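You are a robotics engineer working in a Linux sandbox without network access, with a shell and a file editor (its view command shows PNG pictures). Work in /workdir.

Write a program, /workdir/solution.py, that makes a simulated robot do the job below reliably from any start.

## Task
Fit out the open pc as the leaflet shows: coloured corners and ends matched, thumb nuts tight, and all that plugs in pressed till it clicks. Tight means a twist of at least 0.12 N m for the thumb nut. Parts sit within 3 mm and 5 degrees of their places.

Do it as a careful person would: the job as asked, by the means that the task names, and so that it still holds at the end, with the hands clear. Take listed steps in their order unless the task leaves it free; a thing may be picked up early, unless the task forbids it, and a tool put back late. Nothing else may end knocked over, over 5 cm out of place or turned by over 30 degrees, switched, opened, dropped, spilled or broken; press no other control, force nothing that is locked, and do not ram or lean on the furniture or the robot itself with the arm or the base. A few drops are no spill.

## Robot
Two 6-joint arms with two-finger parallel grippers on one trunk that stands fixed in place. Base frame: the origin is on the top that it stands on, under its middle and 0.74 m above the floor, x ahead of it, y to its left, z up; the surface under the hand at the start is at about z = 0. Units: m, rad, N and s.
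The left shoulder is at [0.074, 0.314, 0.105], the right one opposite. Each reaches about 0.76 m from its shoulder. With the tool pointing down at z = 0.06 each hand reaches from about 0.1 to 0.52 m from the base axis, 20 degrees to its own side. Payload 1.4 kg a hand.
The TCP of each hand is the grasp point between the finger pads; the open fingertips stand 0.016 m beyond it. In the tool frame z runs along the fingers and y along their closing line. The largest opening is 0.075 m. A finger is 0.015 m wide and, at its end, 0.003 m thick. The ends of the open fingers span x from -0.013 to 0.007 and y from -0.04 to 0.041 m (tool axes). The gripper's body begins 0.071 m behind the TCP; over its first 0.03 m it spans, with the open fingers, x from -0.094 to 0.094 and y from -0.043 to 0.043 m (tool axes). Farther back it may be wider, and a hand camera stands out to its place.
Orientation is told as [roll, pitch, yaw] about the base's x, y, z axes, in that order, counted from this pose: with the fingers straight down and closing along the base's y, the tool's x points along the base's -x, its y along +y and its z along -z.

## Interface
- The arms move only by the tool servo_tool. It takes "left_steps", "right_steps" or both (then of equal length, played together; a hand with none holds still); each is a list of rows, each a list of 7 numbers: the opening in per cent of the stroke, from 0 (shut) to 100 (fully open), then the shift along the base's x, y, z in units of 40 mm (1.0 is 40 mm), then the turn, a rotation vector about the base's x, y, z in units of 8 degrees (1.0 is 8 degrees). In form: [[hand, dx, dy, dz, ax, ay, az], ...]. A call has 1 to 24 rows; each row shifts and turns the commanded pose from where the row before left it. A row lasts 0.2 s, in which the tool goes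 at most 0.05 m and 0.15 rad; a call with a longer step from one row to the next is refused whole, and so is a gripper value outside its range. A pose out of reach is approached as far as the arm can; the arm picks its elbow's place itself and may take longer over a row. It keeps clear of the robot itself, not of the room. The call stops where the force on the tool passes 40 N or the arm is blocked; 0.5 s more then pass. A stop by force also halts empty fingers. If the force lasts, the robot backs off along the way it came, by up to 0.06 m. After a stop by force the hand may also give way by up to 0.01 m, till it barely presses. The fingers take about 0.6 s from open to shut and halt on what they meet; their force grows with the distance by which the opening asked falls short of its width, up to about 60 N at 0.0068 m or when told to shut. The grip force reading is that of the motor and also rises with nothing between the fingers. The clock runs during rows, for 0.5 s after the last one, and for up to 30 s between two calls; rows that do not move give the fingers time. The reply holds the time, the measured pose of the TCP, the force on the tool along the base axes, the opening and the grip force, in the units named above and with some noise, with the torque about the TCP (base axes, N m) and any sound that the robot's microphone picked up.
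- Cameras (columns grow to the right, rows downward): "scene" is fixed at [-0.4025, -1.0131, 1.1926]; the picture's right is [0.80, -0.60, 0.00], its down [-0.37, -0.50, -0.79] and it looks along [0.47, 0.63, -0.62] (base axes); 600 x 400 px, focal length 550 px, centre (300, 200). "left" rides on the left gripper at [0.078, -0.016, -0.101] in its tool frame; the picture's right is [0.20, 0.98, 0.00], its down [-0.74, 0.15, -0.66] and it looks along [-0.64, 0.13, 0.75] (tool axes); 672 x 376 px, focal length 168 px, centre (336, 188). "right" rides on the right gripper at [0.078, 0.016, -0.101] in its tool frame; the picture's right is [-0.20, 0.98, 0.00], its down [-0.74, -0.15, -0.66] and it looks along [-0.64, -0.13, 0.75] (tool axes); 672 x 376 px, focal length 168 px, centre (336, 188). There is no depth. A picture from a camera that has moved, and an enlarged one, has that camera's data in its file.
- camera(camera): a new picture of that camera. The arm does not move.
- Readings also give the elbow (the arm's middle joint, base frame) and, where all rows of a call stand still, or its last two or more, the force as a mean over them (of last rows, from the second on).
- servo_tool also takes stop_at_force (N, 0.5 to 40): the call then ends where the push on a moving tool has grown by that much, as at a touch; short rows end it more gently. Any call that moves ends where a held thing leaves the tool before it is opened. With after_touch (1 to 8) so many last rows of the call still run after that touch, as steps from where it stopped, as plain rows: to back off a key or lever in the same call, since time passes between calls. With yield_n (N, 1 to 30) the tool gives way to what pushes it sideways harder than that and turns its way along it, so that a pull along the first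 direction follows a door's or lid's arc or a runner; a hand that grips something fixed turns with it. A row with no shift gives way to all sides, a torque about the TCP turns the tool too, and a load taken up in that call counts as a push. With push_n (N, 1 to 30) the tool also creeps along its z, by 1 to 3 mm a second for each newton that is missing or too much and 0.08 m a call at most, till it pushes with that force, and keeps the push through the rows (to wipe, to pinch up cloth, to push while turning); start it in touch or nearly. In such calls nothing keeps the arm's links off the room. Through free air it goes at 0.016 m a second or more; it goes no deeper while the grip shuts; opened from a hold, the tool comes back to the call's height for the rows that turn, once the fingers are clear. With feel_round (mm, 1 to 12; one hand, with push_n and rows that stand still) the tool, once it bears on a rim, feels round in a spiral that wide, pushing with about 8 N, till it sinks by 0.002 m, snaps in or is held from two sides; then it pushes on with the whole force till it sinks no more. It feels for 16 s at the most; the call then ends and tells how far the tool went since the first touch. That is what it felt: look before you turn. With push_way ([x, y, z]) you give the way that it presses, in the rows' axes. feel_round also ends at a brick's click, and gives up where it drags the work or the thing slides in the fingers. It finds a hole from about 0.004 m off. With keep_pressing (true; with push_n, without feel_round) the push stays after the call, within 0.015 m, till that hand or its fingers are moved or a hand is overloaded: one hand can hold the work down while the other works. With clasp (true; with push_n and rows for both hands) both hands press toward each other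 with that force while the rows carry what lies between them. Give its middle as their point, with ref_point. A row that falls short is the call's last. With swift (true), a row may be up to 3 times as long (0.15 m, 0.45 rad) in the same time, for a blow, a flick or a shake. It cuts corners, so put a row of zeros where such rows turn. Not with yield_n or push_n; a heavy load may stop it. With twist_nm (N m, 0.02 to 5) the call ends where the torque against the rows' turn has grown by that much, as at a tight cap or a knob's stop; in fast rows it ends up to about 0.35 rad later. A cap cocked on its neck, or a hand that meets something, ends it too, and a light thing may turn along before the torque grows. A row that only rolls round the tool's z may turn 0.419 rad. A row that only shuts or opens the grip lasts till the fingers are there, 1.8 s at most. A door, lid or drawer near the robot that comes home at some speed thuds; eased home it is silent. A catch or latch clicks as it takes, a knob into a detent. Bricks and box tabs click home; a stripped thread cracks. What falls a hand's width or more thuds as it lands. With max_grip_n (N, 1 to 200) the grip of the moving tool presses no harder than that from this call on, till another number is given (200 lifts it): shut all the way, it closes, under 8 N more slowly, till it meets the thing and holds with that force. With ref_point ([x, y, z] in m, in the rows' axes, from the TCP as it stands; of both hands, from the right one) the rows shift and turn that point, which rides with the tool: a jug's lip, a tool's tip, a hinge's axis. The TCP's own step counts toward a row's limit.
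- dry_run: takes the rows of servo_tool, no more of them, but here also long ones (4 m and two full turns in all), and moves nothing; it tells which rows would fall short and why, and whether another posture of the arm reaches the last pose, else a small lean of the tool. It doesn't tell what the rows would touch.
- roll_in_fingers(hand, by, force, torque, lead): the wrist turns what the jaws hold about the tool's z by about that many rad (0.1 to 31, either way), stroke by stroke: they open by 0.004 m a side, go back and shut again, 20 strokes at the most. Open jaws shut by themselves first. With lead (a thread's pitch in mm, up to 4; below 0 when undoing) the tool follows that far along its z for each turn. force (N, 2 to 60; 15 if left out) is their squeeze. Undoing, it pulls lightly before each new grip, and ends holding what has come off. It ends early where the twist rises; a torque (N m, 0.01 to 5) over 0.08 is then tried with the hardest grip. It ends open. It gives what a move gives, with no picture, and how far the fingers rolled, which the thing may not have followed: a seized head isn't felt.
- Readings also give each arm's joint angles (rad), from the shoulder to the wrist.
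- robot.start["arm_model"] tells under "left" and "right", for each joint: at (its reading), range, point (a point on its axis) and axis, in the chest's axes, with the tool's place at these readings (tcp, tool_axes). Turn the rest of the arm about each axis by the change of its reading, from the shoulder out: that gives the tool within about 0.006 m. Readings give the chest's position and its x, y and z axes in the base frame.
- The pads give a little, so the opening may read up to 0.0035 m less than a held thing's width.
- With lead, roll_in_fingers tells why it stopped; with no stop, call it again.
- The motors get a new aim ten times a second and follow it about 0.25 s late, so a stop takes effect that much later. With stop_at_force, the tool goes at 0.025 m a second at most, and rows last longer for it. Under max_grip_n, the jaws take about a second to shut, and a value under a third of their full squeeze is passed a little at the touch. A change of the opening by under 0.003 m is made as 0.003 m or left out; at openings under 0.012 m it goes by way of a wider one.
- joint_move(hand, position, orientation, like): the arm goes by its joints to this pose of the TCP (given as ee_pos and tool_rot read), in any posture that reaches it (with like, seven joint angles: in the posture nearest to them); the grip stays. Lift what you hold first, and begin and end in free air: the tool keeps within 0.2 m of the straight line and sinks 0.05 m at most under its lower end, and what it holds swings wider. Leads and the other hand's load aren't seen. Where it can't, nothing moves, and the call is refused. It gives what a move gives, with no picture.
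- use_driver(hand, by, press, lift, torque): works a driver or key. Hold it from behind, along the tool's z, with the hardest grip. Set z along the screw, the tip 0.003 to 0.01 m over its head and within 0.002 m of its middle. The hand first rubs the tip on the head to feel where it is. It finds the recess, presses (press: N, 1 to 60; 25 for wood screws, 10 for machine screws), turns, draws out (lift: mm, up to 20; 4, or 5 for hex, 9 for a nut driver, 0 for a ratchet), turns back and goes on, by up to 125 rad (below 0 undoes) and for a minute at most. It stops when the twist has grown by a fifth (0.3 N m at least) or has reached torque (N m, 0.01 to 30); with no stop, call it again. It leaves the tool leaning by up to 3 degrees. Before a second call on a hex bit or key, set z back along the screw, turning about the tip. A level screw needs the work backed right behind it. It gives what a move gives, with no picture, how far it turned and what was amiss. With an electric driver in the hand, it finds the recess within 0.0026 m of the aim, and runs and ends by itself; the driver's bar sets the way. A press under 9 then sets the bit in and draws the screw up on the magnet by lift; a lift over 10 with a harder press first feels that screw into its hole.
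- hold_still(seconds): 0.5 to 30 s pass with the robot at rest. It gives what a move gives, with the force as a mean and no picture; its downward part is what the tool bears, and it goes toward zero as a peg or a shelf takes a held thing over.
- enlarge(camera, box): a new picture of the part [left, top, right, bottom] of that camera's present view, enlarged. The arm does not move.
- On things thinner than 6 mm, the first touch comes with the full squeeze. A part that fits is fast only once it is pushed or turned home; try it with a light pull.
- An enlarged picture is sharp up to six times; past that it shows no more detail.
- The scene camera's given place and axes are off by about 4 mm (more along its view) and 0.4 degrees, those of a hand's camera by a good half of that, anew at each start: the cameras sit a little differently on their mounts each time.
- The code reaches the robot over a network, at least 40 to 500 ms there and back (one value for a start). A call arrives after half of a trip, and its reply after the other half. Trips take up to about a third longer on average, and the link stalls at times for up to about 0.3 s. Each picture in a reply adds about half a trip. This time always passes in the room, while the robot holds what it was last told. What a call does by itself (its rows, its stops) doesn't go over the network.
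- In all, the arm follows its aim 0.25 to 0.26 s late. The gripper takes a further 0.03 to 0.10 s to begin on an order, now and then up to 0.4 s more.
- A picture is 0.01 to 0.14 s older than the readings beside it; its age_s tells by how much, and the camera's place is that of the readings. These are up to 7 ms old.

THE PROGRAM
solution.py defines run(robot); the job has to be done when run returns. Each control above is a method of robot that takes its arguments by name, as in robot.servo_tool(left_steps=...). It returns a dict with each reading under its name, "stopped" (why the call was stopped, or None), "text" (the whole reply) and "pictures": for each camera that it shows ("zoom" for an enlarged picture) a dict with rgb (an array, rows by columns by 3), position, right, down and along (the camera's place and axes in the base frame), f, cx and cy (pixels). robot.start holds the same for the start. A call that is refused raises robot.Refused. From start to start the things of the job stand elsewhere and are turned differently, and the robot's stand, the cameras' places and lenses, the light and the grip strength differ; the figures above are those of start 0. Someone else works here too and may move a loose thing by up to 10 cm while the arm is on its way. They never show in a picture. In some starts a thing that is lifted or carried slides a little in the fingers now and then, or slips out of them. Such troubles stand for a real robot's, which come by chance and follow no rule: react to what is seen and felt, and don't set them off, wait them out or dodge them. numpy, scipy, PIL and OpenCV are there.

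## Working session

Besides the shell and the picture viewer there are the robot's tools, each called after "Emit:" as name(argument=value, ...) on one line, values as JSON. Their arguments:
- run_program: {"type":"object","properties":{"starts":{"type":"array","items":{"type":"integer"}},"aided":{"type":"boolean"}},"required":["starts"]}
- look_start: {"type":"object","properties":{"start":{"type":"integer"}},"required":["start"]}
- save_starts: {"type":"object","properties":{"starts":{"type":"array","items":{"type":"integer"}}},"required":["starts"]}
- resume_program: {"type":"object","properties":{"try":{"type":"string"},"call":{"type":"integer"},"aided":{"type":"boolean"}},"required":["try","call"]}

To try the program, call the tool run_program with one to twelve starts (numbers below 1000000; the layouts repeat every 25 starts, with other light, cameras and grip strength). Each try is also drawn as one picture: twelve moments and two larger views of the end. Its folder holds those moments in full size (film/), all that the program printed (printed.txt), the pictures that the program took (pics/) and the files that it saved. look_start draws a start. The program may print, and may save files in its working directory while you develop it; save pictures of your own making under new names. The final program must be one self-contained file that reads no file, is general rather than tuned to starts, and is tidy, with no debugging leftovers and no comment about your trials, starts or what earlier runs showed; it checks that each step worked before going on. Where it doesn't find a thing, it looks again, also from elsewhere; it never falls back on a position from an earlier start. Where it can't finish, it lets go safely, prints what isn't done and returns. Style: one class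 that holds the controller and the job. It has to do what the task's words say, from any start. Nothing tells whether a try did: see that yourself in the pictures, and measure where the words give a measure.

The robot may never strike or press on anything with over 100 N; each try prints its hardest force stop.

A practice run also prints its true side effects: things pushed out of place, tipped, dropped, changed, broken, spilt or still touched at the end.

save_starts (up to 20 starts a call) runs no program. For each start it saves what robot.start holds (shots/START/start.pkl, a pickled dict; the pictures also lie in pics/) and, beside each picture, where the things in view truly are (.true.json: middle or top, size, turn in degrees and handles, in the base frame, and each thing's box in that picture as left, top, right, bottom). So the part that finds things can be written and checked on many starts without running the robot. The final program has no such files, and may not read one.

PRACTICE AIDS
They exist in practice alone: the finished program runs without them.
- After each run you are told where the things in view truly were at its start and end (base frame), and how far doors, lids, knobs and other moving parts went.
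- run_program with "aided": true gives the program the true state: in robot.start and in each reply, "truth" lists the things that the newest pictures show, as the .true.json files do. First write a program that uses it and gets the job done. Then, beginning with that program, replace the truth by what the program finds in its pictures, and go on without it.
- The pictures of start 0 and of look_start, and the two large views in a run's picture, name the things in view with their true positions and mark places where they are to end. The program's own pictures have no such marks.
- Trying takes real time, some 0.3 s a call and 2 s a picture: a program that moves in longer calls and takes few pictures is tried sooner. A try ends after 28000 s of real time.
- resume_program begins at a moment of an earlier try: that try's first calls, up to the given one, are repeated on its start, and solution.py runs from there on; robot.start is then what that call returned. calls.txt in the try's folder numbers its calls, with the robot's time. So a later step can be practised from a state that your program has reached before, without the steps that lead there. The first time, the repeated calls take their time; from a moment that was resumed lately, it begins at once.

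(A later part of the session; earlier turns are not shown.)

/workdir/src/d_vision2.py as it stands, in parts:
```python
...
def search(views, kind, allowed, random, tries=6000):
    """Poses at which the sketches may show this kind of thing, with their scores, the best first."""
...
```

```bash
cd /workdir; cat src/d_vision2.py
```

```text
# ---------------------------------------------------------------- finding shapes

PROBES = 40
SEARCH_ORDER = ["red", "blue", "green", "metal", "slate", "black", "yellow"]
DIRECTIONS = np.array([(math.sqrt(1 - z * z) * math.cos(2.4 * k), math.sqrt(1 - z * z) * math.sin(2.4 * k), z)
                       for k, z in enumerate(np.linspace(-0.99, 0.99, 80))])


def pixel_grid(size, step):
    return np.stack(np.meshgrid(*[np.arange(step / 2, n, step) for n in size]), -1)


def template(shape, direction):
    """What a shape shows from one side: points on its faces, just outside it, and on and along its edges."""
    if direction not in shape.templates:
        extent = length(shape.high - shape.low)
        distance = max(0.3, 1.5 * extent)
        camera = pose(axes_from(-DIRECTIONS[direction], [1, 2, 3]), shape.middle + distance * DIRECTIONS[direction])
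        view = Record(f=260 * distance / extent, centre=np.full(2, 150.0), size=np.full(2, 300))
        scene = [(shape, inverse(camera))]
        pixels = pixel_grid(view.size, 5).reshape(-1, 2)
        hit = cast(view, scene, pixels)
        painted = np.nonzero(hit.paint)[0]
        painted = painted[np.argsort(hit.paint[painted], kind="stable")]
        weights = np.cumsum(np.bincount(hit.paint)[hit.paint[painted]] ** -0.55)
        faces = painted[np.searchsorted(weights, (np.arange(PROBES) + 0.5) / PROBES * weights[-1])]
        marks = outline(view, scene, 400, 3.0)
        pick = lambda among: among[np.linspace(0, len(among) - 1, PROBES).astype(int)]
        beyond = cast(view, scene, np.concatenate([marks.pixels + k * marks.across for k in (-3, 3)])).thing < 0
        rim = pick(np.nonzero(beyond)[0])
        rim, outward = rim % len(marks.edge), np.where(rim < len(marks.edge), -1, 1)[:, None]
        edges = np.r_[rim[::2], pick(np.arange(len(marks.edge)))[::2]]
        along = unit(np.diff(shape.ends[marks.edge[edges]], axis=1)[:, 0])
        shape.templates[direction] = (
            np.r_[apply(camera, rays(view, pixels[faces]) * hit.depth[faces, None]),
                  marks.local[rim] + (3 * MM + 0.02 * extent) * outward * marks.across[rim] @ camera[:3, :2].T,
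                  marks.local[edges], marks.local[edges] + MM * along].astype(np.float32),
            np.r_[hit.paint[faces], marks.paints[rim].max(1)])
    return shape.templates[direction]


def sketch(view, step=2):
    """A coarse version of a view: its tones, the run of its edges, and the depth of what is known in it."""
    tone = tones(cv2.GaussianBlur(view.rgb, (0, 0), 0.4 * step).astype(np.float32), view.white)
    dx, dy = (cv2.Sobel(tone, -1, *order, scale=step / 16) for order in ((1, 0), (0, 1)))
    xx, yy, xy = (dx * dx).sum(2), (dy * dy).sum(2), (dx * dy).sum(2)
    field = np.dstack([yy - xx, -2 * xy, xx + yy]) / (xx + yy + 0.04 ** 2)[..., None]
    size = view.size // step
    tone, field = (cv2.resize(image, tuple(size), interpolation=cv2.INTER_AREA) for image in (tone, field))
    spread = cv2.GaussianBlur(field, (0, 0), 1.6)
    layers = np.dstack([tone, spread[..., :2] / (spread[..., 2:] + 0.12), np.full(size[::-1], 9, np.float32)])
    plain = (likeness(tone, PAINT_NAMES.index("table")) > 0.5) & (field[..., 2] < 0.25)
    return Record(pose=view.pose, f=view.f / step, centre=view.centre / step, size=size, plain=plain,
                  odd=~plain, layers=layers.astype(np.float16))


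def cover(view, scene):
    """Enters known things into a sketch's depth, and strikes the pixels that have their colours off the odd ones."""
    pixels = pixel_grid(view.size, 2)
    hit = cast(view, [(shape, inverse(view.pose) @ frame) for shape, frame in scene], pixels.reshape(-1, 2))
    depth = np.minimum(hit.depth, 9).reshape(pixels.shape[:2]).astype(np.float32)
    depth = cv2.resize(depth, tuple(view.size), interpolation=cv2.INTER_NEAREST)
    paints = cv2.resize(np.uint8(hit.paint.reshape(pixels.shape[:2])), tuple(view.size), interpolation=cv2.INTER_NEAREST)
    front = cv2.dilate(np.uint8(depth < view.layers[..., 5]), np.ones((5, 5))) > 0
    for paint in np.unique(hit.paint[hit.thing >= 0]):
        near = view.odd & front & (cv2.dilate(np.uint8((paints == paint) & (depth < 9)), np.ones((5, 5))) > 0)
        view.odd[near] = likeness(view.layers[near].astype(np.float32), paint) < 0.45
    view.layers[..., 5] = np.minimum(view.layers[..., 5], depth)


def read_layers(view, local):
    """A sketch's layers behind points in the camera's axes, their pixels, and whether they show."""
    pixels = local[..., :2] / np.maximum(local[..., 2:], np.float32(1e-3)) * np.float32(view.f) + np.float32(view.centre)
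    column, row = (np.clip(pixels[..., k], 0, view.size[k] - 1).astype(np.int32) for k in (0, 1))
    values = view.layers.reshape(-1, 6).take(row * view.size[0] + column, 0).astype(np.float32)
    inside = (np.abs(pixels[..., 0] - column) < 1) & (np.abs(pixels[..., 1] - row) < 1)
    return values, pixels, inside & (local[..., 2] < values[..., 5] + 0.008) & (local[..., 2] > 0.02)


def resemblance(views, shape, frames, most=4):
    """How well the shape at each of these poses matches the best placed sketches, from 0 to 1."""
    middles = apply(frames, shape.middle)
    corners = apply(frames, shape.middle + 0.3 * (shape.high - shape.low) * [[1, 1, 1], [1, -1, 1], [-1, 1, 1], [-1, -1, 1]])
    worth = np.zeros((len(views), len(frames)))
    for k, view in enumerate(views):
        local = apply(inverse(view.pose), corners)
        steep = unit(view.pose[:3, 3] - middles)[:, Z]
        worth[k] = read_layers(view, local)[2].mean(1) * np.minimum(view.f / np.abs(local[:, 0, Z]) / 600, 1) * (0.4 + steep)
    worth *= worth >= np.sort(worth, 0)[-min(most, len(views))]
    total, weight = np.zeros(len(frames)), np.full(len(frames), 0.15)
    for view, own in zip(views, worth):
        chosen = np.nonzero(own > 0.1)[0]
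        if len(chosen) == 0:
            continue
        seen = (inverse(view.pose) @ frames[chosen]).astype(np.float32)
        sides, index = np.unique(((inverse(seen)[:, :3, 3] - shape.middle) @ DIRECTIONS.T).argmax(1), return_inverse=True)
        points, paints = (np.array(column)[index] for column in zip(*[template(shape, side) for side in sides]))
        values, pixels, shows = read_layers(view, apply(seen, points))
        face, rim, edge, ahead = (slice(k * PROBES, (k + 1) * PROBES) for k in range(4))
        like = likeness(values[:, :2 * PROBES], paints)
        dx, dy = np.moveaxis(pixels[:, ahead] - pixels[:, edge], -1, 0)
        run = (values[:, edge, 3] * (dx * dx - dy * dy) + values[:, edge, 4] * 2 * dx * dy) / (dx * dx + dy * dy + 1e-9)
        spill = like[:, rim] * (1 - likeness(np.zeros(3), paints[:, rim]))
        colour, spill, run = ((value * shows[:, part]).sum(1) / (shows[:, part].sum(1) + 2)
                              for value, part in ((like[:, face], face), (spill, rim), (run, edge)))
        share = own[chosen] * shows.mean(1)
        total[chosen] += share * colour ** 1.5 * (1 - 0.7 * spill) * (0.2 + np.maximum(run, -0.1))
        weight[chosen] += share
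    return total / weight


def hints(views, paint, allowed, random, count):
    """Rays through pixels of this paint that nothing known explains and that end at allowed places."""
    eyes, ways = [], []
    for view in views:
        rows, columns = np.nonzero(view.odd)
        like = likeness(view.layers[rows, columns].astype(np.float32), paint) > 0.6
        rows, columns = rows[like], columns[like]
        pixels = np.c_[columns, rows][random.permutation(len(rows))[:3000]] + 0.5
        pixels = pixels[allowed(on_level(view, pixels, 0.02))]
        ways.append(rays(view, pixels) @ view.pose[:3, :3].T)
        eyes.append(np.tile(view.pose[:3, 3], (len(pixels), 1)))
    eyes, ways = np.concatenate(eyes), np.concatenate(ways)
    chosen = random.integers(len(eyes), size=count) if len(eyes) else []
    return eyes[chosen], ways[chosen]


def thin_out(frames, costs, points, count, apart):
    """Indices of the cheapest poses, no two of which put these points in nearly the same places."""
    left, kept = cheapest(costs)[:1500], []
    ends = apply(frames, points)
    while len(left) and len(kept) < count:
        kept.append(left[0])
        left = left[length(ends[left] - ends[left[0]]).max(1) > apart]
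    return np.array(kept, int)


def search(views, kind, allowed, random, tries=6000):
    """Poses at which the sketches may show this kind of thing, with their scores, the best first."""
    shape, frames = kind.shape, []
    for paint in kind.marks:
        eyes, ways = hints(views, PAINT_NAMES.index(paint), allowed, random, tries // len(kind.marks))
        own = skin([s for s in shape.solids if PAINT_NAMES[s.paint] == paint], 4 * MM)
        turn = spin(Z, random.uniform(-math.pi, math.pi, len(eyes))) @ random.choice(kind.rests, len(eyes))
        turn = exp_rot(random.normal(size=(len(eyes), 3)) * min(kind.leans, 1) * 0.12) @ turn if len(eyes) else turn
        floor = (shape.bulk[0].points @ turn[:, Z].T).min(0) - random.choice(kind.heights, len(eyes)) * MM
        marks = np.einsum("nij,nj->ni", turn, random.choice(own, len(eyes)))
        ends = eyes + ways * ((marks[:, Z] - floor - eyes[:, Z]) / np.minimum(ways[:, Z], -1e-3))[:, None]
        frames.append(pose(turn, ends - marks))
    frames = np.concatenate(frames)
    frames = frames[allowed(apply(frames, shape.middle))]
    if len(frames) == 0:
        return frames, np.zeros(0)
    scores = resemblance(views, shape, frames, 3)
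    size = length(shape.high - shape.low)
    for keep, brood, sway in ((150, 8, 1), (80, 12, 0.8), (50, 16, 0.6), (30, 20, 0.45), (20, 24, 0.3), (16, 24, 0.2)):
        best = thin_out(frames, -scores, [shape.low, shape.high], keep, 0.008 + 0.2 * size * sway)
        parents = np.repeat(frames[best], brood, 0)
        steps = random.normal(size=(len(parents), 6)) * sway * (random.random((len(parents), 6)) < 0.6)
        turn = exp_rot(steps[:, :3] * [0.15 * kind.leans, 0.15 * kind.leans, 0.2]) @ parents[:, :3, :3]
        middles = apply(parents, shape.middle) + steps[:, 3:] * (0.003 + 0.04 * size) * [1, 1, 0.5]
        young = pose(turn, middles - turn @ shape.middle)
        young[:, Z, 3] -= apply(young, shape.bulk[0].points)[..., Z].min(1) - np.clip(
            apply(young, shape.bulk[0].points)[..., Z].min(1), -2 * MM, (max(kind.heights) + 2) * MM)
        frames = np.r_[frames[best], young[allowed(middles)]]
        scores = resemblance(views, shape, frames)
    best = thin_out(frames, -scores, [shape.low, shape.high], 30, 0.008)
    return frames[best], scores[best]


def about(frame, spread):
    """The covariance of a step in a frame's own axes, from that of a step of its parent."""
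    back = frame[:3, :3].T
    carry = np.block([[back, np.zeros((3, 3))], [-back @ np.cross(np.eye(3), frame[:3, 3]), back]])
    return carry @ spread @ carry.T


def resting(frame, point, degrees, millimetres):
    """The covariance of a step in a frame's own axes, from spreads in the room's axes at a point of it."""
    return about(pose(frame[:3, :3], -frame[:3, :3] @ point), doubt(degrees, millimetres))


def turned(frame, point, angle):
    """The frame turned about the upright line through one of its points."""
    pivot = pose(position=apply(frame, point))
    return pivot @ pose(spin(Z, angle)) @ inverse(pivot) @ frame


def mistakable(kind, frame):
    """The poses for which this one is easily taken: the same thing turned round."""
    marked = np.concatenate([s.points for s in kind.shape.solids if PAINT_NAMES[s.paint] == kind.marks[0]])
    pivots = [kind.shape.middle] + [(marked.min(0) + marked.max(0)) / 2] * int(kind.shape.high[X] > 0.06)
    return [turned(frame, pivot, k * math.pi / 2) for pivot in pivots for k in kind.doubles]


def weigh(views, kind, guess, others, millimetres=4):
    """Fits a thing to each of the views that show it best; gives the mean pose and how well it fits."""
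    shape = kind.shape
    middle = apply(guess, shape.middle)
    points = apply(guess, shape.skin[::len(shape.skin) // 24 + 1])
    worth = [read_layers(view.sketch, apply(inverse(view.pose), points))[2].mean() ** 2
             * min(1.5, view.f / length(middle - view.pose[:3, 3]) / 1000) for view in views]
    lean = 4 if kind.leans else 0.7
    spread = resting(guess, shape.middle, [lean, lean, 4], [millimetres, millimetres, 2.5])
    floor = resting(guess, shape.middle, 0.5, 2.0 if len(views) > 1 else 0.05)
    total, pull, found, weight = np.linalg.inv(spread) / 9, np.zeros(6), 0, 0.2
    for k in np.argsort(worth)[::-1][:3]:
        if worth[k] > 0.15:
            result = fit([views[k]], shape, guess, spread, others, 3, 200)
            weights = root(result.information, floor)
            information = weights.T @ weights * result.found
            total, pull = total + information, pull + information @ gap(guess, result.pose)
            found, weight = found + worth[k] * result.found, weight + worth[k]
    frame = nudged(guess, np.linalg.solve(total, pull))
    look = resemblance([view.sketch for view in views], shape, frame[None])[0]
    return Record(pose=frame, found=found / weight, look=look, merit=found / weight * math.sqrt(max(look, 0)))


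def plausible(shape, frame, things):
    """Whether a shape rests on the table or on one of the things, and lies inside none of them."""
    points = apply(frame, shape.middle + 0.6 * (shape.skin - shape.middle))
    corners = apply(frame, shape.skin)
    rests = corners[:, Z].min() < 5 * MM
    for thing in things:
        if length(apply(thing.pose, thing.shape.middle) - points[0]) < 0.3:
            back = inverse(thing.pose)
            margin = 2 * MM if thing.kind and len(thing.kind.seats) else -MM
            if (room_beside(thing.shape.solids, apply(back, points)) < margin).mean() > 0.25:
                return False
            rests |= room_beside(thing.shape.bulk, apply(back, corners)).min() < 6 * MM
    return bool(rests)


def detect(views, kind, allowed, things, random):
    """The likeliest thing of this kind that the views show and that is none of the known things, or None."""
    scene, sightings = [(thing.shape, thing.pose) for thing in things], []

    def consider(frames, count):
        for frame in itertools.islice((f for f in frames if plausible(kind.shape, f, things)), count):
            seen = weigh(views, kind, frame, scene)
            sightings.extend([seen] * plausible(kind.shape, seen.pose, things))
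        sightings.sort(key=lambda seen: -seen.merit)

    for _ in range(3):
        tried = np.array([apply(seen.pose, kind.shape.middle) for seen in sightings] + [9 * UP])
        fresh = lambda points: allowed(points) & (length(points[:, None] - tried).min(1) > 0.04)
        consider(search([view.sketch for view in views], kind, fresh, random)[0], 5)
        if sightings and sightings[0].merit > 0.33:
            break
    if sightings:
        consider(mistakable(kind, sightings[0].pose), 9)
    return sightings[0] if sightings and sightings[0].merit > 0.1 else None


def clutter(views, places):
    """How high things stand at these places that are neither the bare table nor known."""
    heights, standing = np.zeros(len(places)), np.arange(len(places))
    masks = [(cv2.erode(np.uint8(view.layers[..., 5] > 1), np.ones((5, 5))) > 0,
              cv2.erode(np.uint8(view.plain), np.ones((2, 2))) == 0) for view in views]
    for height in (0.005, 0.025, 0.045, 0.065, 0.085):
        seen, taken = np.zeros((2, len(standing)))
        for view, (unknown, marked) in zip(views, masks):
            local = apply(inverse(view.pose), places[standing] + height * UP)
            _, pixels, shows = read_layers(view, local)
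            column, row = np.clip(pixels, 0, view.size - 1).astype(int).T
            weight = shows * unknown[row, column] * np.minimum(1, 0.3 / np.maximum(local[:, Z], 0.01)) ** 2
            seen, taken = seen + weight, taken + weight * marked[row, column]
        standing = standing[taken > 0.8 * seen + 0.2]
        heights[standing] = height + 0.01
    return heights


def hunt(views, shape, guess, spread, others, random):
    """Searches the views for a shape as far as spread allows, and fits it."""
    coarse = [sketch(view, 4) for view in views]
    for view, own in zip(views, coarse):
        cover(own, view.own + others)
    scale = np.linalg.cholesky(spread).T
    steps = random.normal(size=(1500, 6)) * 1.2
    for keep, sway in ((60, 0.45), (40, 0.3), (20, 0.2), (10, 0.12), (3, 0)):
        frames = nudged(guess, steps @ scale)
        scores = resemblance(coarse, shape, frames) * np.exp(-0.008 * (steps ** 2).sum(1))
        kept = thin_out(frames, -scores, [shape.low, shape.high], keep, 0.03 * length(shape.high - shape.low))
        steps = np.r_[steps[kept], np.repeat(steps[kept], 14, 0) + random.normal(size=(14 * len(kept), 6)) * sway]
    return max((fit(views, shape, frame, spread / 9, others, 5) for frame in frames[kept]), key=lambda seen: seen.found)


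def home_in(views, shape, guess, spread, others, random, enough=0.45, wider=1):
    """Fits a shape to the views; where its edges are not found at once, searches for a clearly better pose."""
    near = fit(views, shape, guess, spread, others, 5)
    if near.found >= enough:
        return near
    far = hunt(views, shape, guess, spread * wider ** 2, others, random)
    return far if far.found > 1.1 * near.found else near


def register(view, shape, frame, point, others, random):
    """Moves a view's camera so that a known shape shows in it at its pose, most truly near a point."""
    spread = resting(frame, apply(inverse(frame), point), [0.4, 0.4, 0.8], [3, 3, 2])
    seen = home_in([view], shape, frame, spread, others, random, 0.3, 1.5)
    shift = frame @ inverse(seen.pose)
    trace('   register', view.arm.name, 'found %.2f' % seen.found, log_rot(shift[:3, :3]) / DEG, (apply(shift, point) - point) / MM, level=1.5)  #dbg
    view.pose, view.tool = shift @ view.pose, shift @ view.tool
    view.own = [(view.own[0][0], view.tool)] + view.own[1:]
    return seen.found


def bedded(kind, frame, eye=None):
    """The pose with its tilt and its height put right, along the sight from an eye, where such a thing would rest near there."""
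    middle = apply(frame, kind.shape.middle)
    if kind.round:
        frame = frame @ pose(spin(Z, math.atan2(-frame[Z, Y], -frame[Z, X])))
    ups = kind.rests[:, Z]
    up = frame[:3, :3] @ ups[(ups @ frame[Z, :3]).argmax()]
    if not kind.leans or up[Z] > math.cos((12 if kind.round else 2) * DEG):
        turn = exp_rot(np.cross(up, UP)) @ frame[:3, :3]
        frame = pose(turn, middle - turn @ kind.shape.middle)
    lowest = apply(frame, kind.shape.bulk[0].points)[:, Z].min()
    rise = min(np.r_[0, kind.heights] * MM - lowest, key=abs)
    way = UP if eye is None else (eye - middle) / (eye - middle)[Z]
    return shifted(frame, rise * way) if lowest < 0 or abs(rise) < 4 * MM else frame


def aligned(kind, frame, like):
    """Of the poses in which a thing looks the same, the one nearest to like."""
    same = frame @ (kind.turns if len(kind.turns) <= 4 else pose(spin(Z, np.arange(360) * DEG)))
    return same[np.einsum("nij,ij->n", same[:, :3, :3], like[:3, :3]).argmax()]
```

```bash
cd /workdir; grep -n -A1 "^def \|^[A-Z_]* = " src/e_arm.py src/f_map.py src/d_vision.py src/b_solids.py | grep -v "^--" | cut -d: -f3- | cut -c1-170 | grep -v "^src" | head -120; cat src/f_plan.py; grep -n "def " src/h_calib.py
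```

```text
JOINT_LOW = np.array([-2.583, -1.536, 0.45, -1.536, 0.3, -2.059])
JOINT_HIGH = np.array([3.019, 2.059, 3.054, 1.536, 2.84, 2.059])
STIFFNESS = np.array([80, 80, 80, 10, 10, 10])    # N m for each rad by which a joint trails its command
MOST_LEAD = np.array([0.19, 0.19, 0.19, 0.32, 0.4, 0.4])    # beyond which the robot takes an arm to be blocked
FRICTION = np.array([0.5, 0.9, 1.2, 0.11, 0.08, 0.1])    # N m
PLAY = np.array([2, 0.4, 0.2, 0.2, 0.4, 0.3]) * 1e-3    # how far each link trails its motor
SAG = np.array([0, 0, 0, 0.054, 0.054, 0.054])    # rad for each m of lever of the gripper's weight
TCP_FROM_WRIST = np.array([0.044, 0.0, 0.1662])
STROKE = 0.075
TIP = 0.016    # from the TCP to the fingertips
PAD = np.array([0.0, 0.0, 0.009])    # where the fingers bear on a part
SLACK = 0.005    # between each open finger and a part
def shoulder(side):
def chain(side, joints):
def unchain(side, tool):
def sag(side, joints):
def deflection(side, joints, force):
def leeway(joints):
def read_pose(reply, hand):
def read_joints(reply, hand, side):
def camera_pose(picture):
def finger_solids(side, opening):
def fingers_shape(opening):
2])
def palm_solids(side):
def hand_solids(side, opening):
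def hand_shape(side, opening):
def hand_skin(side):
def fixtures_shape():

def bone_shape(extent):
def arm_scene(links):
def hand_grids():

def room_to_hand(points, opening):
def grips_of(shape, sites, turns):

def as_grips(rows):
def hand_points(side, tools, openings):
def room_to_trunk(side, joints, opening):
def room_between(first, second):
CELL = 2 * MM
MAP_LOW = np.array([-0.2, -0.9])
MAP_SIZE = np.array([510, 950])
GROWTH = np.array([0, 1, 2, 3, 5, 7, 10, 14, 20, 28])
ASIDE = np.r_[0, GROWTH[1:] + GROWTH[:-1]].astype(np.float32) * np.float32(CELL / 2)
def relief(scene, ground):
def room_over(levels, points, steep=1.0):
def room_beside(solids, points):
def room_along(start, end, points):
def project(view, points):
def rays(view, pixels):
def sample(image, pixels):
def tones(rgb, white):
def likeness(tone, paint):
def cast(view, scene, pixels):
def outline(view, scene, most=500, spacing=7.0):
def find_edges(view, marks, reach, most=4):

def edge_motion(view, frame, marks):
def fit(views, shape, guess, spread, others=(), rounds=3, most=400):
def settle(motion, offset, merit, prior, drift, unsure, search):
def root(information, floor):
def on_level(view, pixels, height):
def shown(view, points):
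def table_colour(views):
PAINTS = {

PAINT_NAMES = list(PAINTS)
PAINT_TABLE = np.array(list(PAINTS.values()), np.float32)
def hull(paint, points):

def box(paint, xs, ys, zs):
def rod(paint, x, y, rings, sides=16, axis=2):
def prism(paint, corners, zs):
def walls(paint, xs, ys, zs, thick):
def skin(solids, spacing):
def body(solids):

# ---------------------------------------------------------------- planning

HOVER = 0.04
BACK = pose(position=[0, 0, -HOVER])
PECKS = np.array([(0, 0), (0, 0), (1.3, 0), (-1.3, 0), (0, 1.3), (0, -1.3), (2, 2), (-2, -2), (2, -2), (-2, 2)]) * MM
PITCH = 0.8 * MM
TIGHT = 0.17    # N m
REGRIP = 4    # what a change of grip costs a plan
SETBACKS = 7    # borne in one step before it is given up


def cheapest(costs):
    """The indices of the finite costs, the lowest first."""
    return np.argsort(costs)[:np.isfinite(costs).sum()]


def varied(grips, costs, count):
    """The indices of cheap grips of which no two are much alike."""
    return thin_out(grips.pose[:len(costs)], costs, [PAD, [0, 0, -0.06], [-0.05, 0, -0.03]], count, 0.016)


def passing_costs(first, second):
    """What it costs to pass a part from each of the first grips to each of the second."""
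    room = room_between(first, second)
    return np.where(room > 2 * MM, REGRIP + 6 * MM / np.maximum(room, MM), np.inf)


@functools.lru_cache(2)
def meeting_poses(side):
    """Tool poses, spread at random, that an arm reaches with ease in the air between the two arms."""
    random = np.random.default_rng(1)
    tools = pose(Rotation.from_quat(random.normal(size=(40000, 4))).as_matrix(),
                 random.uniform([0.17, -0.12, 0.1], [0.42, 0.12, 0.32], (40000, 3)))
    return tools[leeway(unchain(side, tools)) > 0.15][:4000]
4:    def wake(self):
15:    def sweep(self, arm, headings):
25:    def panorama(self, arm):
28:    def survey(self, places, stops):
58:    def tour(self, arm, goals):
66:    def find_pc(self, views):
92:    def calibrate(self):
121:    def adjust(self, sightings, tips):
133:        def misfit(values):
```

```bash
cd /workdir; sed -n '/^def grips_of/,/^def [a-z_]*(/p' src/e_arm.py; sed -n '/^def deflection/,/^$/p' src/e_arm.py;  cat dev/ed.py dev/lg.sh dev/sec.sh; sed -n 1,30p dev/sh.py; ls runs | tail -30 | tr '\n' ' '
```

```text
def grips_of(shape, sites, turns):
    """The ways to hold a part: the tool's pose in the part's axes and the width between the fingers."""
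    points = skin(shape.solids, 3 * MM)
    grips = []
    for place in sites:
        along = spin(place.axis, np.arange(0, 360, 7.5) * DEG)[..., (place.axis + 1) % 3]
        for across in np.outer([1, -1], np.eye(3)[place.axis]):
            tools = pose(axes_from(along, across), place.point + along * (place.depth - TIP))
            room = np.minimum(*[room_to_hand(apply(inverse(tools), points), place.width + spare) for spare in (2 * MM, 2 * SLACK)])
            grips += [(tool, place.width, place.cost) for tool in tools[room.min(-1) > 0]]
    return as_grips([(turn @ tool, *rest) for turn in turns for tool, *rest in grips])


def as_grips(rows):
def deflection(side, joints, force):
    """How far the command must lead the joints for the pads to exert this force."""
    links = chain(side, joints)
    return np.cross(links.axes, apply(links.tool, PAD)[..., None, :] - links.points) @ force / STIFFNESS

def sub(f,a,b,n=1):
    f='/workdir/src/'+f if '/' not in f else f
    s=open(f).read(); assert s.count(a)>=1,(f,a); open(f,'w').write(s.replace(a,b) if n==0 else s.replace(a,b,n))
def between(f,a,b,new):
    f='/workdir/src/'+f if '/' not in f else f
    s=open(f).read(); i=s.index(a); j=s.index(b,i+1) if b else len(s); open(f,'w').write(s[:i]+new+s[j:])
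#!/bin/sh
# summary of troubles in runs
for d in /workdir/runs/$1*; do echo "--- $(basename $d)"; grep -E "^==|Trying|FAILED|HEARD|While|Error" $d/log.txt | sed 's/Trying again: //; s/^== /\n/' | cut -c1-${2:-90} | uniq -c | awk '{c=$1; $1=""; printf "%s%s", $0, (c>1? " x" c ";":";")} END{print ""}' | sed 's/; *;/\n/g' | grep ";.*[a-z]" ; done
#!/bin/sh
awk -v a="== $2" '/^==/{p=index($0,a)==1} p' /workdir/runs/$1/log.txt
import sys,glob,cv2,numpy as np
run=sorted(glob.glob('/workdir/runs/'+sys.argv[1]))[-1]; fs=sorted(glob.glob(run+'/v*.jpg'))
if len(sys.argv)>2:
    sel=[]
    for a in sys.argv[2:]:
        if '-' in a: lo,hi=map(int,a.split('-')); sel+=[f for f in fs if lo<=int(f.split('/v')[-1][:4])<=hi]
        elif a.isdigit(): sel+=[f for f in fs if int(f.split('/v')[-1][:4])==int(a)]
        else: sel+=[f for f in fs if a in f.split('/')[-1]]
    fs=sel
ims=[cv2.imread(f) for f in fs[:12]]; c=1 if len(ims)==1 else 2 if len(ims)<=6 else 3
while len(ims)%c: ims.append(0*ims[0])
im=np.vstack([np.hstack(ims[i:i+c]) for i in range(0,len(ims),c)])
if c==3: im=cv2.resize(im,None,fx=.75,fy=.75,interpolation=cv2.INTER_AREA)
cv2.imwrite('/tmp/b.png',im); print(len(fs))
033_start7 033_start9 034_start12 034_start17 034_start18 034_start19 035_start10 035_start16 035_start3 035_start7 036_start0 036_start1 036_start2 037_start3 037_start4 037_start5 x_start10 x_start11 x_start12 x_start13 x_start14 x_start15 x_start16 x_start17 x_start18 x_start19 x_start2 x_start3 x_start7 x_start9 
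```

```bash
cd /workdir; for d in runs/032*; do tail -1 $d/log.txt | cut -c1-330; done; dev/sec.sh 032_start0 0.0 | cut -c1-170 | head -30;  dev/sec.sh 032_start0 2.1 | cut -c1-190 | head -64
```

```text
RESULT 0.0:49 1.0:107/2 2.0:272 2.1:247 2.2:217 2.3:227/1 3.0:FAIL 4.0:57 5.0:69 6.0:FAIL 6.1:FAIL 7.0:143/2 8.0:FAIL 9.0:FAIL 9.1:426/1 10.0:FAIL calls 6943 time 14250 cpu 405 MB 332
RESULT 0.0:59 1.0:59 2.0:385 2.1:596/1 2.2:257 2.3:FAIL 3.0:62/1 4.0:42 5.0:74 6.0:1258/7 6.1:FAIL 7.0:419/1 8.0:64 9.0:323/5 9.1:FAIL 10.0:FAIL calls 4911 time 9834 cpu 267 MB 346
RESULT 0.0:159 1.0:61 2.0:290 2.1:226 2.2:235 2.3:336/2 3.0:95 4.0:52 5.0:63 6.0:FAIL 6.1:1279/5 7.0:116 8.0:400/5 9.0:60 9.1:FAIL 10.0:FAIL calls 5350 time 9900 cpu 261 MB 343
RESULT 0.0:57 1.0:66 2.0:328 2.1:290 2.2:246/1 2.3:FAIL 3.0:229/1 4.0:51 5.0:74 6.0:252 6.1:106 7.0:494/2 8.0:85 9.0:202/2 9.1:279/3 10.0:246/5 calls 3254 time 6545 cpu 170 MB 332
RESULT 0.0:48 1.0:63 2.0:382 2.1:361 2.2:283/1 2.3:FAIL 3.0:77 4.0:FAIL 5.0:79 6.0:105 6.1:208 7.0:FAIL 8.0:FAIL 9.0:FAIL 9.1:FAIL 10.0:FAIL calls 3083 time 5553 cpu 203 MB 342

== 0.0 processor
[118] plan processor holds [12, 12] ends [0.8 inf] cost 1.4 left insert
[124] inspect processor found 0.36 look 0.45 [-0.8 -0.2 -0.3  2.7  0.7 -0.1] at [263.  -83.1  22.7]
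[137] load processor views 1 found 0.49 width 36.4 [-0.4 -2.8  0.2 -1.2 -1.2  0.1]
[137] plan processor holds [1, 0] ends [0.8 inf] cost 0.9 left insert
[141]    register left found 0.30 [ 0.1 -0.   0. ] [ 0.5 -1.5 -0.5]
[142]    register right found 0.41 [0.2 0.2 0.4] [-0.9  0.5 -0.1]
[142] load processor views 2 found 0.28 width 36.4 [-0.2  1.1 -0.1  2.1  0.1 -3.2]
[144]    register left found 0.31 [0.1 0.  0.1] [ 0.6 -1.2 -0.4]
[145]    register right found 0.40 [0.2 0.2 0.4] [-0.8  0.6 -0.2]
[145] load processor views 2 found 0.30 width 36.4 [ 0.1  0.6  0.1  0.2  0.  -0.2]
[157] touch [-0.1 -0.1  0.  -0.3  0.3 -0.4] height -0.4
[158]    register left found 0.31 [ 0.2 -0.   0.1] [ 0.7 -1.3  0.2]
[159]    register right found 0.42 [0.2 0.2 0.5] [-1.1  0.9 -0. ]
[159] load processor views 2 found 0.38 width 36.4 [ 1.3 -2.5  0.9 -4.6 -0.4  6.1]
[159]   seen [-2.5  0.9 -1.2 -0.6 -5.8 -4.6] height -3.5
[161]    press 8 moved [-0.6 -0.1 -1.2] F [-1.2 -0.8  7.5]
[161] pressed 8 F [-1.2 -0.8  7.5] silent
[166]    register left found 0.31 [ 0.1 -0.   0.1] [ 0.7 -1.1 -0.4]
[167]    register right found 0.42 [0.2 0.2 0.5] [-1.3  0.9 -0.1]
[167] seated processor views 2 found 0.29 [-1.4 -0.1  0.3 -0.5 -0.2  0.2]
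== 2.1 thumb nut
[546] plan thumb nut holds [10, 2] ends [0.5 1.3] cost 8.0 left hand_over
[546] plan thumb nut holds [0, 0] ends [0.5 1.3] cost inf
[546] plan thumb nut holds [6, 4] ends [0.5 1.3] cost 8.4 right hand_over
[552] inspect thumb nut found 0.50 look 0.55 [-0.  -0.9 -0.6 -2.8 -2.9  1. ] at [ 195.6 -156.6    5.2]
[562] load thumb nut views 1 found 0.56 width 9.8 [-0.1  0.2 -0.1  0.6 -0.3 -0.2]
[562] plan thumb nut holds [1, 0] ends [0.5 1.3] cost 6.6 left hand_over
[570]    register right found 0.50 [-0.  -0.7  0.1] [ 0.5 -2.1  0.5]
[570] load thumb nut views 2 found 0.46 width 9.8 [ 0.1  1.1  0.4  1.8 -0.4 -2.6]
[573] offer found 0.37 [-1.  -0.4 -0.  -1.  -2.1  0.2]
[577] offer found 0.38 [-0.1 -0.3 -0.  -0.2  0.1  0.2]
[587] load thumb nut views 1 found 0.56 width 15.4 [ 0.1  0.2 -0.1  1.  -0.6 -0.1]
[587] plan thumb nut holds [0, 1] ends [0.5 1.3] cost 1.3 right insert
[591]    register right found 0.50 [-0.1  0.3 -0.1] [ 1.   0.1 -0.9]
[592]    register left found 0.37 [-0.4  0.1 -0.2] [ 0.3 -1.3  0.4]
[592] load thumb nut views 2 found 0.47 width 15.4 [ 0.1 -0.3 -0.   0.3 -0.1 -0.8]
[597]    register right found 0.47 [-0.2  0.2  0. ] [ 0.6  0.3 -0.7]
[598]    register left found 0.38 [-0.4  0.2 -0.2] [ 0.3 -1.3  0.4]
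[598] load thumb nut views 2 found 0.43 width 15.4 [-0.1 -0.2  0.1  0.1 -0.1  0. ]
[615] touch [ 0.2  0.3  0.2 -0.9  0.2  3.8] height 3.8
[616]    register right found 0.50 [-0.1  0.1  0. ] [1.4 0.3 0.6]
[617]    register left found 0.37 [-0.4  0.1 -0.2] [ 0.  -1.3  0.3]
[617] load thumb nut views 2 found 0.39 width 15.4 [ 0.1 -0.3  0.1  0.2  0.1  0. ]
[617]   seen [ 0.4  0.5  0.  -0.5  0.8  5. ] height 5.0
[619]    press 8 moved [-0.5 -0.9 -2.6] F [2.1 1.6 7.9]
[619] pressed 8 F [2.1 1.6 7.9] silent
[624]    register right found 0.53 [-0.2  0.2 -0.1] [ 1.6 -0.3 -0.9]
[625]    register left found 0.39 [-0.4  0.2 -0.2] [ 0.1 -1.2  0.2]
[625] seated thumb nut views 2 found 0.46 [-0.  -0.2  0.   0.2  0.   4.7]
[625] strokes left tilt 16 run 19
[630]    register left found 0.59 [0.  0.1 0.1] [ 0.8 -1.2 -0.4]
[638] stroke 180 tq 40.0 F [-2.5  1.   0.7] [-0.2  0.  -2.5] 
[649] stroke 180 tq 20.0 F [ 0.3 -1.4  1.4] [ 0.2  0.6 -2. ] 
[660] stroke 180 tq 50.0 F [-2.2  0.   2.1] [ 0.1  0.7 -1.7] 
[671] stroke 180 tq 10.0 F [-0.5  0.   1.9] [-0.   0.3 -1.1] 
[682] stroke 180 tq 80.0 F [-0.4 -1.1  1.5] [-0.3  0.7 -1.5] 
[693] stroke 180 tq 80.0 F [-8.2  2.2  0.3] [-0.2  1.4 -1.6] 
[704] stroke 180 tq 20.0 F [-1.9  1.   0.2] [-0.1  1.4 -1.4] 
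[716] stroke 180 tq 70.0 F [-0.4 -0.5  1.1] [-0.1  1.6 -2.2] 
[730] stroke 180 tq 30.0 F [-2.8  0.7  1.2] [ 0.   1.3 -1.3] 
[741] stroke 180 tq 50.0 F [-0.4 -0.7  1.2] [-0.   1.6 -1.1] 
[752] stroke 179 tq -10.0 F [ 2.7 -0.9  2.9] [ 0.1  0.1 -0.2] 
[763] stroke 179 tq 110.0 F [0.  0.7 0.4] [-0.5  1.2 -2.3] 
[775] stroke 14 tq -90.0 F [-0.5  0.   0.3] [-0.2  1.   1.5] stopped in row 4 (left hand): the torque grew by the amount asked; the commanded pose is now the measured one
[785] stroke 2 tq -70.0 F [-0.4  0.2  0.5] [-0.6  0.2  1.5] stopped in row 3 (left hand): the torque grew by the amount asked; the commanded pose is now the measured one
[788] tightened: left -0.3 stops 2
[792]    register left found 0.58 [0.  0.1 0.1] [ 0.6 -0.8 -0.3]
[793]    register right found 0.49 [0.1 0.1 0.3] [ 0.1  0.8 -0. ]
[793] seated thumb nut views 2 found 0.45 [-1.   0.7  0.1 -0.2 -0.7 -0.6]
```

```bash
cd /workdir; for d in runs/035*; do tail -1 $d/log.txt | cut -c1-200; done; grep -h "STOPPED" runs/03[25]*/log.txt | sed 's/^\[[0-9]*\] //; s/[0-9.]\+/N/g; s/left/H/; s/right/H/' | sort | uniq -c | sort -rn | cut -c1-260 | head; grep -h HEARD runs/03[25]*/log.txt | sed 's/^\[[0-9]*\] //' | sort | uniq -c; for r in 032_start6 032_start8 035_start3 035_start7 035_start10 035_start16; do echo "--- $r"; dev/sec.sh $r 6. | grep -E "==|touch|seen|pressed|Trying|seated" | cut -c1-100 | head -14; done
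```

```text
36 : the arm was blo cart 123 rot 302 j [   0.  196.  107.  -50. -165.    1.] | 42 ): the arm was bl cart 209 rot 763 j [  0. 200. 167. 393.  19. -26.] | 45 : the force on th cart 141 rot 365 j [   0.
36 : the arm was blo cart 137 rot 361 j [  0. 211. 116.  23. 100. -26.] | 45 ): the force on t cart 95 rot 398 j [   0.  118.  105. -133.  388.    6.] | 42 : the arm was blo cart 147 rot 508 j [   0. 
45 : the force on th cart 90 rot 236 j [   0.  165.  110. -163.  206.  -37.] | 45 ): the force on t cart 105 rot 354 j [  0. 167. 124. -42. 250. -31.] | 36 : the arm was blo cart 122 rot 271 j [  0. 2
45 : the force on th cart 92 rot 215 j [   0.  135.   79. -406.  -25.  -63.] | 48 ): the force on t cart 105 rot 205 j [   0.  204.  125. -155.  109.   14.] | 45 : the force on th cart 137 rot 464 j [
     50 STOPPED stopped in row N (H hand): the arm was blocked; the commanded pose is now the measured one
     32 STOPPED stopped in row N (H hand): the force on the tool passed its limit at N N (the readings are from after the stop); the commanded pose is now the measured one
      8 STOPPED stopped in row N (H hand): the arm was blocked (hand on something outside); the commanded pose is now the measured one
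      5 STOPPED stopped in row N (H hand): the held thing left the tool; the commanded pose is now the measured one
      2 STOPPED stopped in row N (H hand): the held thing H the tool; the commanded pose is now the measured one
      5 HEARD pop
--- 032_start6
== 6.0 memory module
[1804] touch [ 0.1  0.2  0.  -0.3 -0.1  3.8] height 4.0
[1806]   seen [0.  0.  0.2 0.2 0.6 5.2] height 5.2
[1828] touch [-0.1 -0.2  0.1  0.   0.7  4.8] height 5.0
[1830]   seen [ 0.  -0.1  0.2  0.2  0.4  4.7] height 4.9
[1852] touch [-0.1 -0.2 -0.  -0.9  0.7  4. ] height 4.2
[1854]   seen [-0.2 -0.1  0.2  0.2  0.5  4.2] height 4.4
[1858] pressed 22 F [ 1.9 -0.3 25. ] click
[1864] seated memory module views 2 found 0.56 [-1.3  0.6  0.2  0.1  0.3  0.9]
== 6.1 memory module
[1915] touch [-0.2 -0.3 -0.  -0.2  0.1  3.1] height 3.5
[1917]   seen [-0.2 -0.2  0.4  0.5  0.5  5.2] height 5.4
[1939] touch [ 0.1  0.  -0.2 -0.2 -0.1  5.4] height 5.4
[1941]   seen [-0.1 -0.2  0.2  0.5  0.2  5.1] height 5.3
--- 032_start8
--- 035_start3
--- 035_start7
--- 035_start10
--- 035_start16
```

```bash
cd /workdir; for r in 032_start0 032_start1 032_start4 032_start5 032_start6 032_start8; do echo "--- $r"; dev/sec.sh $r 6. | grep -E "==|  seen|pressed|Trying|seated" | sed 's/^\[[0-9]*\] //; s/  */ /g; s/ height.*//; s/memory module//' | cut -c1-60 | head -17 | tr '\n' ';'; echo; done
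```

```text
--- 032_start0
== 6.0 ; seen [-0.1 0.1 0. -0.8 0.7 5.7]; seen [ 0.2 0.1 0.1 -0.1 0.8 5.2]; seen [-0.2 -0.2 0.1 1.8 0.6 4.1]; seen [-0.5 -0.8 0.1 1.7 0.5 5.6]; seen [-0. 0.4 0.1 -1.3 0.7 3.8]; seen [ 0.1 0.5 0. -1.2 0.6 4.4]; seen [ 0.7 -0.9 -0.3 7.3 -1.4 9.1]; seen [ 3.3 -0.3 -0.4 -3. -1.8 0.5];pressed 41 F [ 0.7 -0.3 2.2] silent;pressed 38 F [ 0.4 -0.6 1.3] silent;pressed 38 F [ 0.9 -0.7 1.8] silent;Trying again: the  does not click.; seen [-0.1 -0.2 -0. 0.3 0.3 6. ]; seen [-0.1 -0.2 0.1 0.1 0.5 6.1]; seen [-0. -0.1 0.1 1.5 0.1 4.2];pressed 41 F [ 1.6 -0.7 4.2] silent;
--- 032_start1
== 6.0 ; seen [-0. -0.4 0.1 1.2 0.2 3.3]; seen [-0.2 -0.4 0.2 0.9 0.1 6.1]; seen [ 0.1 -0.3 0.1 1. 0.2 3.7]; seen [-0.2 -0.6 0.1 1.3 0.6 4.5]; seen [-0.4 -0.4 0.1 0.6 0.1 5.3]; seen [ 0.3 -0.2 0.1 0.4 0.2 5.6]; seen [-0.2 -0.1 0.1 1.4 0.4 4.9]; seen [-0.1 0. 0.2 -2. 0.2 3.9]; seen [ 0.2 0.3 0.1 -2. -0.1 3.8];pressed 27 F [ 1.7 -3.8 2.3] silent;pressed 27 F [ 1. -5.3 2.4] silent;pressed 27 F [ 1.1 -2.8 1.5] silent;Trying again: the  does not click.; seen [ 0.1 -0.6 0.1 0.1 0.2 5.9]; seen [-0. -0.2 -0. 0.2 -0. 6.1]; seen [-0.5 -0.4 -0.3 1.2 -1.4 5.1];
--- 032_start4
== 6.0 ;Trying again: the left arm was held up: stopped in row 6 (le; seen [ 0.7 -0.1 -0.1 -0.4 1.3 5.5]; seen [ 0.6 -0.2 -0.1 -0.1 1.9 5.1]; seen [ 0.2 0.3 -0.2 0.7 1.8 5. ]; seen [ 0.1 0.1 -0.2 -2.6 -2. 6.7]; seen [-0.1 -0.1 -0.4 0.9 1.5 5.1]; seen [ 0.2 0.2 -0.2 0.7 1.6 5.4]; seen [-0.1 -0.8 0.3 5.6 -1.8 9.6]; seen [-0.3 -0.1 -0.1 -2.8 -1.9 6.3]; seen [ 0. 0.4 -0.2 -0.7 1.5 5.1]; seen [-0. -0.4 -0.3 -0.3 1.7 4.7];Trying again: the  does not go into its seat.; seen [ 0. 0.2 -0.3 -0.5 2.1 5. ]; seen [-0.1 -0.1 0.2 -0.7 -0.6 6.1]; seen [-0.1 0. -0.2 1. 1.9 4.6]; seen [-0.7 -0.2 -0.1 -1.8 -4.2 0.3];
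--- 032_start5
== 6.0 ; seen [-0.1 -0. 0.4 0.2 0.5 4.9]; seen [ 0.1 -0.3 0.3 0.1 0.6 4.4]; seen [ 0.3 0.3 0.2 -0.2 0.2 4.9]; seen [-0.2 -0. 0.2 -0.2 0.5 4.8]; seen [-0.3 -0.1 0.2 -0.3 0.9 5.1]; seen [ 0.2 -0. 0.1 -0.3 0.4 4.3]; seen [-0.3 0.1 0.2 -0.1 0.7 4.8]; seen [ 0.2 -0.3 0.1 0. 0.7 4.8]; seen [-0.2 0. -0.4 0.2 0.7 3.7];pressed 22 F [-0.7 0.3 24.4] click;seated  views 2 found 0.54 [-1.2 0.5 0.2 -0.4 0.3 1. ];== 6.1 ; seen [-0.1 -0. 0.4 0. 0.7 5. ]; seen [-0.3 0.3 0.4 -0.2 0. 4.6]; seen [-0.1 -0.1 0.3 0.1 0.3 4.2];pressed 22 F [-1.8 1.6 25.3] click;
--- 032_start6
== 6.0 ; seen [0. 0. 0.2 0.2 0.6 5.2]; seen [ 0. -0.1 0.2 0.2 0.4 4.7]; seen [-0.2 -0.1 0.2 0.2 0.5 4.2];pressed 22 F [ 1.9 -0.3 25. ] click;seated  views 2 found 0.56 [-1.3 0.6 0.2 0.1 0.3 0.9];== 6.1 ; seen [-0.2 -0.2 0.4 0.5 0.5 5.2]; seen [-0.1 -0.2 0.2 0.5 0.2 5.1]; seen [0.1 0.2 0.3 0.5 0.1 5.1]; seen [-0.1 -0.3 0.2 0.3 0.6 4.8]; seen [-0.4 -0.3 0.3 0.8 0.4 4.2]; seen [ 0.1 -0.1 0.2 0.3 0.7 4. ]; seen [0.1 0.2 0.2 0.3 0.3 4.3];pressed 22 F [-0.9 0.9 26.7] click;seated  views 2 found 0.47 [-1.7 0.2 0.3 0.5 -0.1 0.5];
--- 032_start8
```

```bash
cd /workdir; cat > /tmp/tab.py <<'E'
import glob,re,collections
out=collections.defaultdict(list)
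for f in sorted(glob.glob('runs/03[0-2]*/log.txt')+glob.glob('runs/02[6-9]*/log.txt')):
    k=None; last=None; first=True
    for l in open(f):
        if l.startswith('=='): k=l.split(None,2)[2].strip(); first=True
        m=re.search(r'  seen \[(.*)\] height (\S+)',l)
        if m:
            v=[float(x) for x in m[1].split()]; last=(v[3],v[4],float(m[2]))
            if first: out[k+' first'].append('%.1f,%.1f,%.1f'%last); first=False
        m=re.search(r'pressed (\d+).*(click|silent)',l)
        if m and last and k not in('thumb nut',): out[k].append('%.1f,%.1f,%.1f%s'%(*last,'C' if m[2]=='click' else 's')); last=None
for k in sorted(out):
    if 'memory' not in k: print(k,':',' '.join(out[k][:11]))
E
python3 /tmp/tab.py
```

```text
case fan : -0.7,-0.5,0.3s 0.6,0.5,0.5s -0.7,0.1,0.1s 0.2,0.5,0.7s -0.4,-0.7,0.3s
case fan first : -0.7,-0.5,0.3 0.6,0.5,0.5 -0.7,0.1,0.1 0.3,-0.5,14.7 -0.5,-0.2,15.2
disk drive : -1.3,-0.0,3.4C -1.4,1.4,1.4C -9.0,0.0,0.1s -3.4,-15.6,14.9C -1.9,-4.2,5.8s -0.3,0.1,1.5C -0.5,0.0,-0.1s -0.4,0.3,0.3s -0.6,0.1,0.5C 0.2,0.0,0.1s 0.2,0.7,0.4s
disk drive first : -1.3,-0.0,3.4 -2.2,-0.5,21.3 -4.7,-0.1,21.9 -9.0,0.0,0.1 1.8,-3.5,26.1 -0.3,0.1,1.5 -0.5,0.0,-0.1 0.2,0.0,0.1
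graphics card : 4.1,0.0,-3.8s 1.1,-0.4,-0.3C -1.7,-2.3,3.1C 3.6,-0.1,-0.9s -2.3,1.3,3.3s -1.6,0.5,1.7s -0.7,0.1,6.6C
graphics card first : 4.1,0.0,-3.8 -1.7,-2.3,3.1 -1.7,-0.0,3.9 -0.7,0.1,6.6
large heat sink : 0.1,0.8,0.5s -0.6,0.0,1.1s 0.8,-0.1,-0.0s -0.7,-0.1,0.1s -0.2,-0.0,0.6s -0.6,-0.5,0.4s -0.8,-1.5,0.4s
large heat sink first : 0.1,0.8,0.5 -0.6,0.0,1.1 0.8,-0.1,-0.0 -0.7,-0.1,0.1 -0.2,-0.0,0.6 -0.6,-0.5,0.4 -0.8,-1.5,0.4
network card : 0.3,3.0,3.8C -1.9,-5.3,3.6C -1.5,-0.2,2.4C -1.2,-1.6,2.4C
network card first : 0.3,3.0,3.8 0.1,0.0,8.6 1.4,-0.8,7.8 -0.2,-0.1,7.8
power supply : 0.7,-0.0,0.2s
power supply first : 3.4,-1.0,29.2 0.7,-0.0,0.2
processor : 0.0,-0.1,1.4s -0.6,-5.8,-3.5s 0.4,0.5,0.7s 4.9,2.2,-3.8s 0.3,-1.1,0.7s 0.2,-0.1,1.2s 0.1,0.4,1.4s
processor first : 0.0,-0.1,1.4 -0.6,-5.8,-3.5 0.4,0.5,0.7 0.0,-0.2,1.4 0.3,-1.1,0.7 0.2,-0.1,1.2 0.1,0.4,1.4
red cooler fan : -0.5,0.5,1.6C -0.7,-1.0,2.3C -0.2,0.2,0.7C 0.3,-0.0,2.5C
red cooler fan first : -0.5,0.5,1.6 0.8,-0.4,8.1 0.9,0.2,4.7 0.3,-0.0,2.5
small heat sink : -0.1,-0.4,0.7C 0.1,0.4,1.3C -0.7,-0.5,1.2C -0.1,-0.5,1.4C
small heat sink first : -0.1,-0.4,0.7 0.1,0.4,1.3 -0.7,-0.5,1.2 -0.1,-0.5,1.4
thumb nut first : 0.3,-0.3,5.0 0.1,-0.2,4.9 -0.3,-0.1,4.8 -0.5,0.8,5.0 0.6,-0.4,4.6 0.3,-0.2,5.0 0.3,0.0,3.8 0.7,-0.7,14.6 -2.8,-0.6,10.6 -0.4,0.1,2.2 -0.3,0.7,5.0
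```

```bash
cd /workdir; for f in runs/032*/log.txt; do awk '/^==/{k=$3 $4} /NO WITNESS/{n[k]++} END{for(k in n) printf "%s:%d ",k,n[k]; print ""}' $f; done; dev/sec.sh 032_start6 7. | grep -E "load|WITN|seen|press|Try|seated|register" | cut -c1-130 | head -24; sed -n 28,91p src/h_calib.py
```

```text
networkcard:2 
graphicscard:1 smallheat:1 
networkcard:1 


Trying again: the left arm was held up: stopped in row 15 (left hand): the force on the tool passed its limit at 46 N (the reading
Trying again: no way was found to fit the network card.
Trying again: no way was found to fit the network card.
Trying again: no way was found to fit the network card.
Trying again: the right arm was held up: out of reach.
Trying again: no way was found to fit the network card.
Trying again: no way was found to fit the network card.
Trying again: the right arm was held up: out of reach.
    def survey(self, places, stops):
        """Pictures that show these places on the table from several sides."""
        options = []
        for arm in self.arms:
            joints = self.viewpoints(arm, self.random.choice(places, 3000), (0.22, 0.42))[:250]
            options += [(arm, q) for q in joints[self.room(arm, joints, arm.opening, arm.load) > 0.03]]
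        eyes = np.array([self.links(arm, joints).tool @ arm.mount for arm, joints in options])
        lens = self.arms[0].lens
        local = apply(inverse(eyes), places)
        pixels = project(lens, local) / lens.size
        framed = (np.abs(pixels[..., 0] - 0.5) < 0.45) & (np.abs(pixels[..., 1] - 0.22) < 0.2)
        sight = eyes[:, None, :3, 3] - places
        worth = framed * np.minimum(1, 0.3 * unit(sight)[..., Z] / np.maximum(local[..., Z], 0.1))
        known = relief(self.scene(), 0 * self.ground)
        for share in (0.1, 0.2, 0.35, 0.5):
            worth *= room_over(known, places + share * sight) >= 0
        need, chosen = np.ones(len(places)), []
        for _ in range(stops):
            best = int(np.argmax(worth @ need))
            chosen.append(options[best])
            need *= 1 - 0.7 * worth[best]
            worth *= np.minimum(1, length(eyes[:, :3, 3] - eyes[best, :3, 3]) / 0.12)[:, None]
        views = []
        for arm in self.arms:
            goals = [joints for owner, joints in chosen if owner is arm]
            if goals:
                self.park(self.other(arm))
                views += [view for _ in self.tour(arm, goals) for view in self.panorama(arm)]
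        return views

    def tour(self, arm, goals):
        """Visits these joint angles, the nearest first, and pauses at each that can be reached."""
        while goals:
            waypoints = self.route(arm, goals.pop(np.abs(np.array(goals) - arm.joints).max(1).argmin()))
            if waypoints:
                self.glide(arm, waypoints, rest=2)
                yield

    def find_pc(self, views):
        """Finds the PC roughly, from its large green board."""
        boards = []
        for view in views:
            tone = tones(view.rgb, view.white)
            green = cv2.morphologyEx(np.uint8((tone[..., 1] < -0.25) & (tone[..., 2] < -0.12)), cv2.MORPH_CLOSE,
                                     np.ones((7, 7)))
            rows, columns = np.nonzero(green[::4, ::4])
            boards.append(on_level(view, 4.0 * np.c_[columns, rows], 0.012))
        cells = np.int32((np.concatenate(boards)[:, :2] - MAP_LOW) / 0.01)
        cells = cells[(cells >= 0).all(1) & (cells < MAP_SIZE // 5).all(1)]
        seen = np.zeros(MAP_SIZE // 5, np.float32)
        seen[cells[:, 0], cells[:, 1]] = 1
        crowd = cv2.GaussianBlur(cv2.blur(seen, (19, 19)), (0, 0), 2)
        middle = np.r_[MAP_LOW + (np.array(np.unravel_index(crowd.argmax(), crowd.shape)) + 0.5) * 0.01, 0]
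        best = Record(found=0)
        for heading in (0, 0.2, -0.2, 0.4, -0.4, 0.6, -0.6):
            guess = pose(spin(Z, heading), middle - spin(Z, heading) @ [0, 0.04, 0])
            for view in sorted(views, key=lambda v: -shown(v, apply(guess, self.pc.shape.skin)))[:3]:
                result = fit([view], self.pc.shape, guess, doubt(3, 14), rounds=5)
                best = max(best, result, key=lambda r: r.found)
            if best.found > 0.3:
                self.pc.pose = pose(spin(Z, math.atan2(best.pose[1, 0], best.pose[0, 0])), best.pose[:3, 3] * [1, 1, 0])
                return
        raise Trouble("the PC was not found")
```

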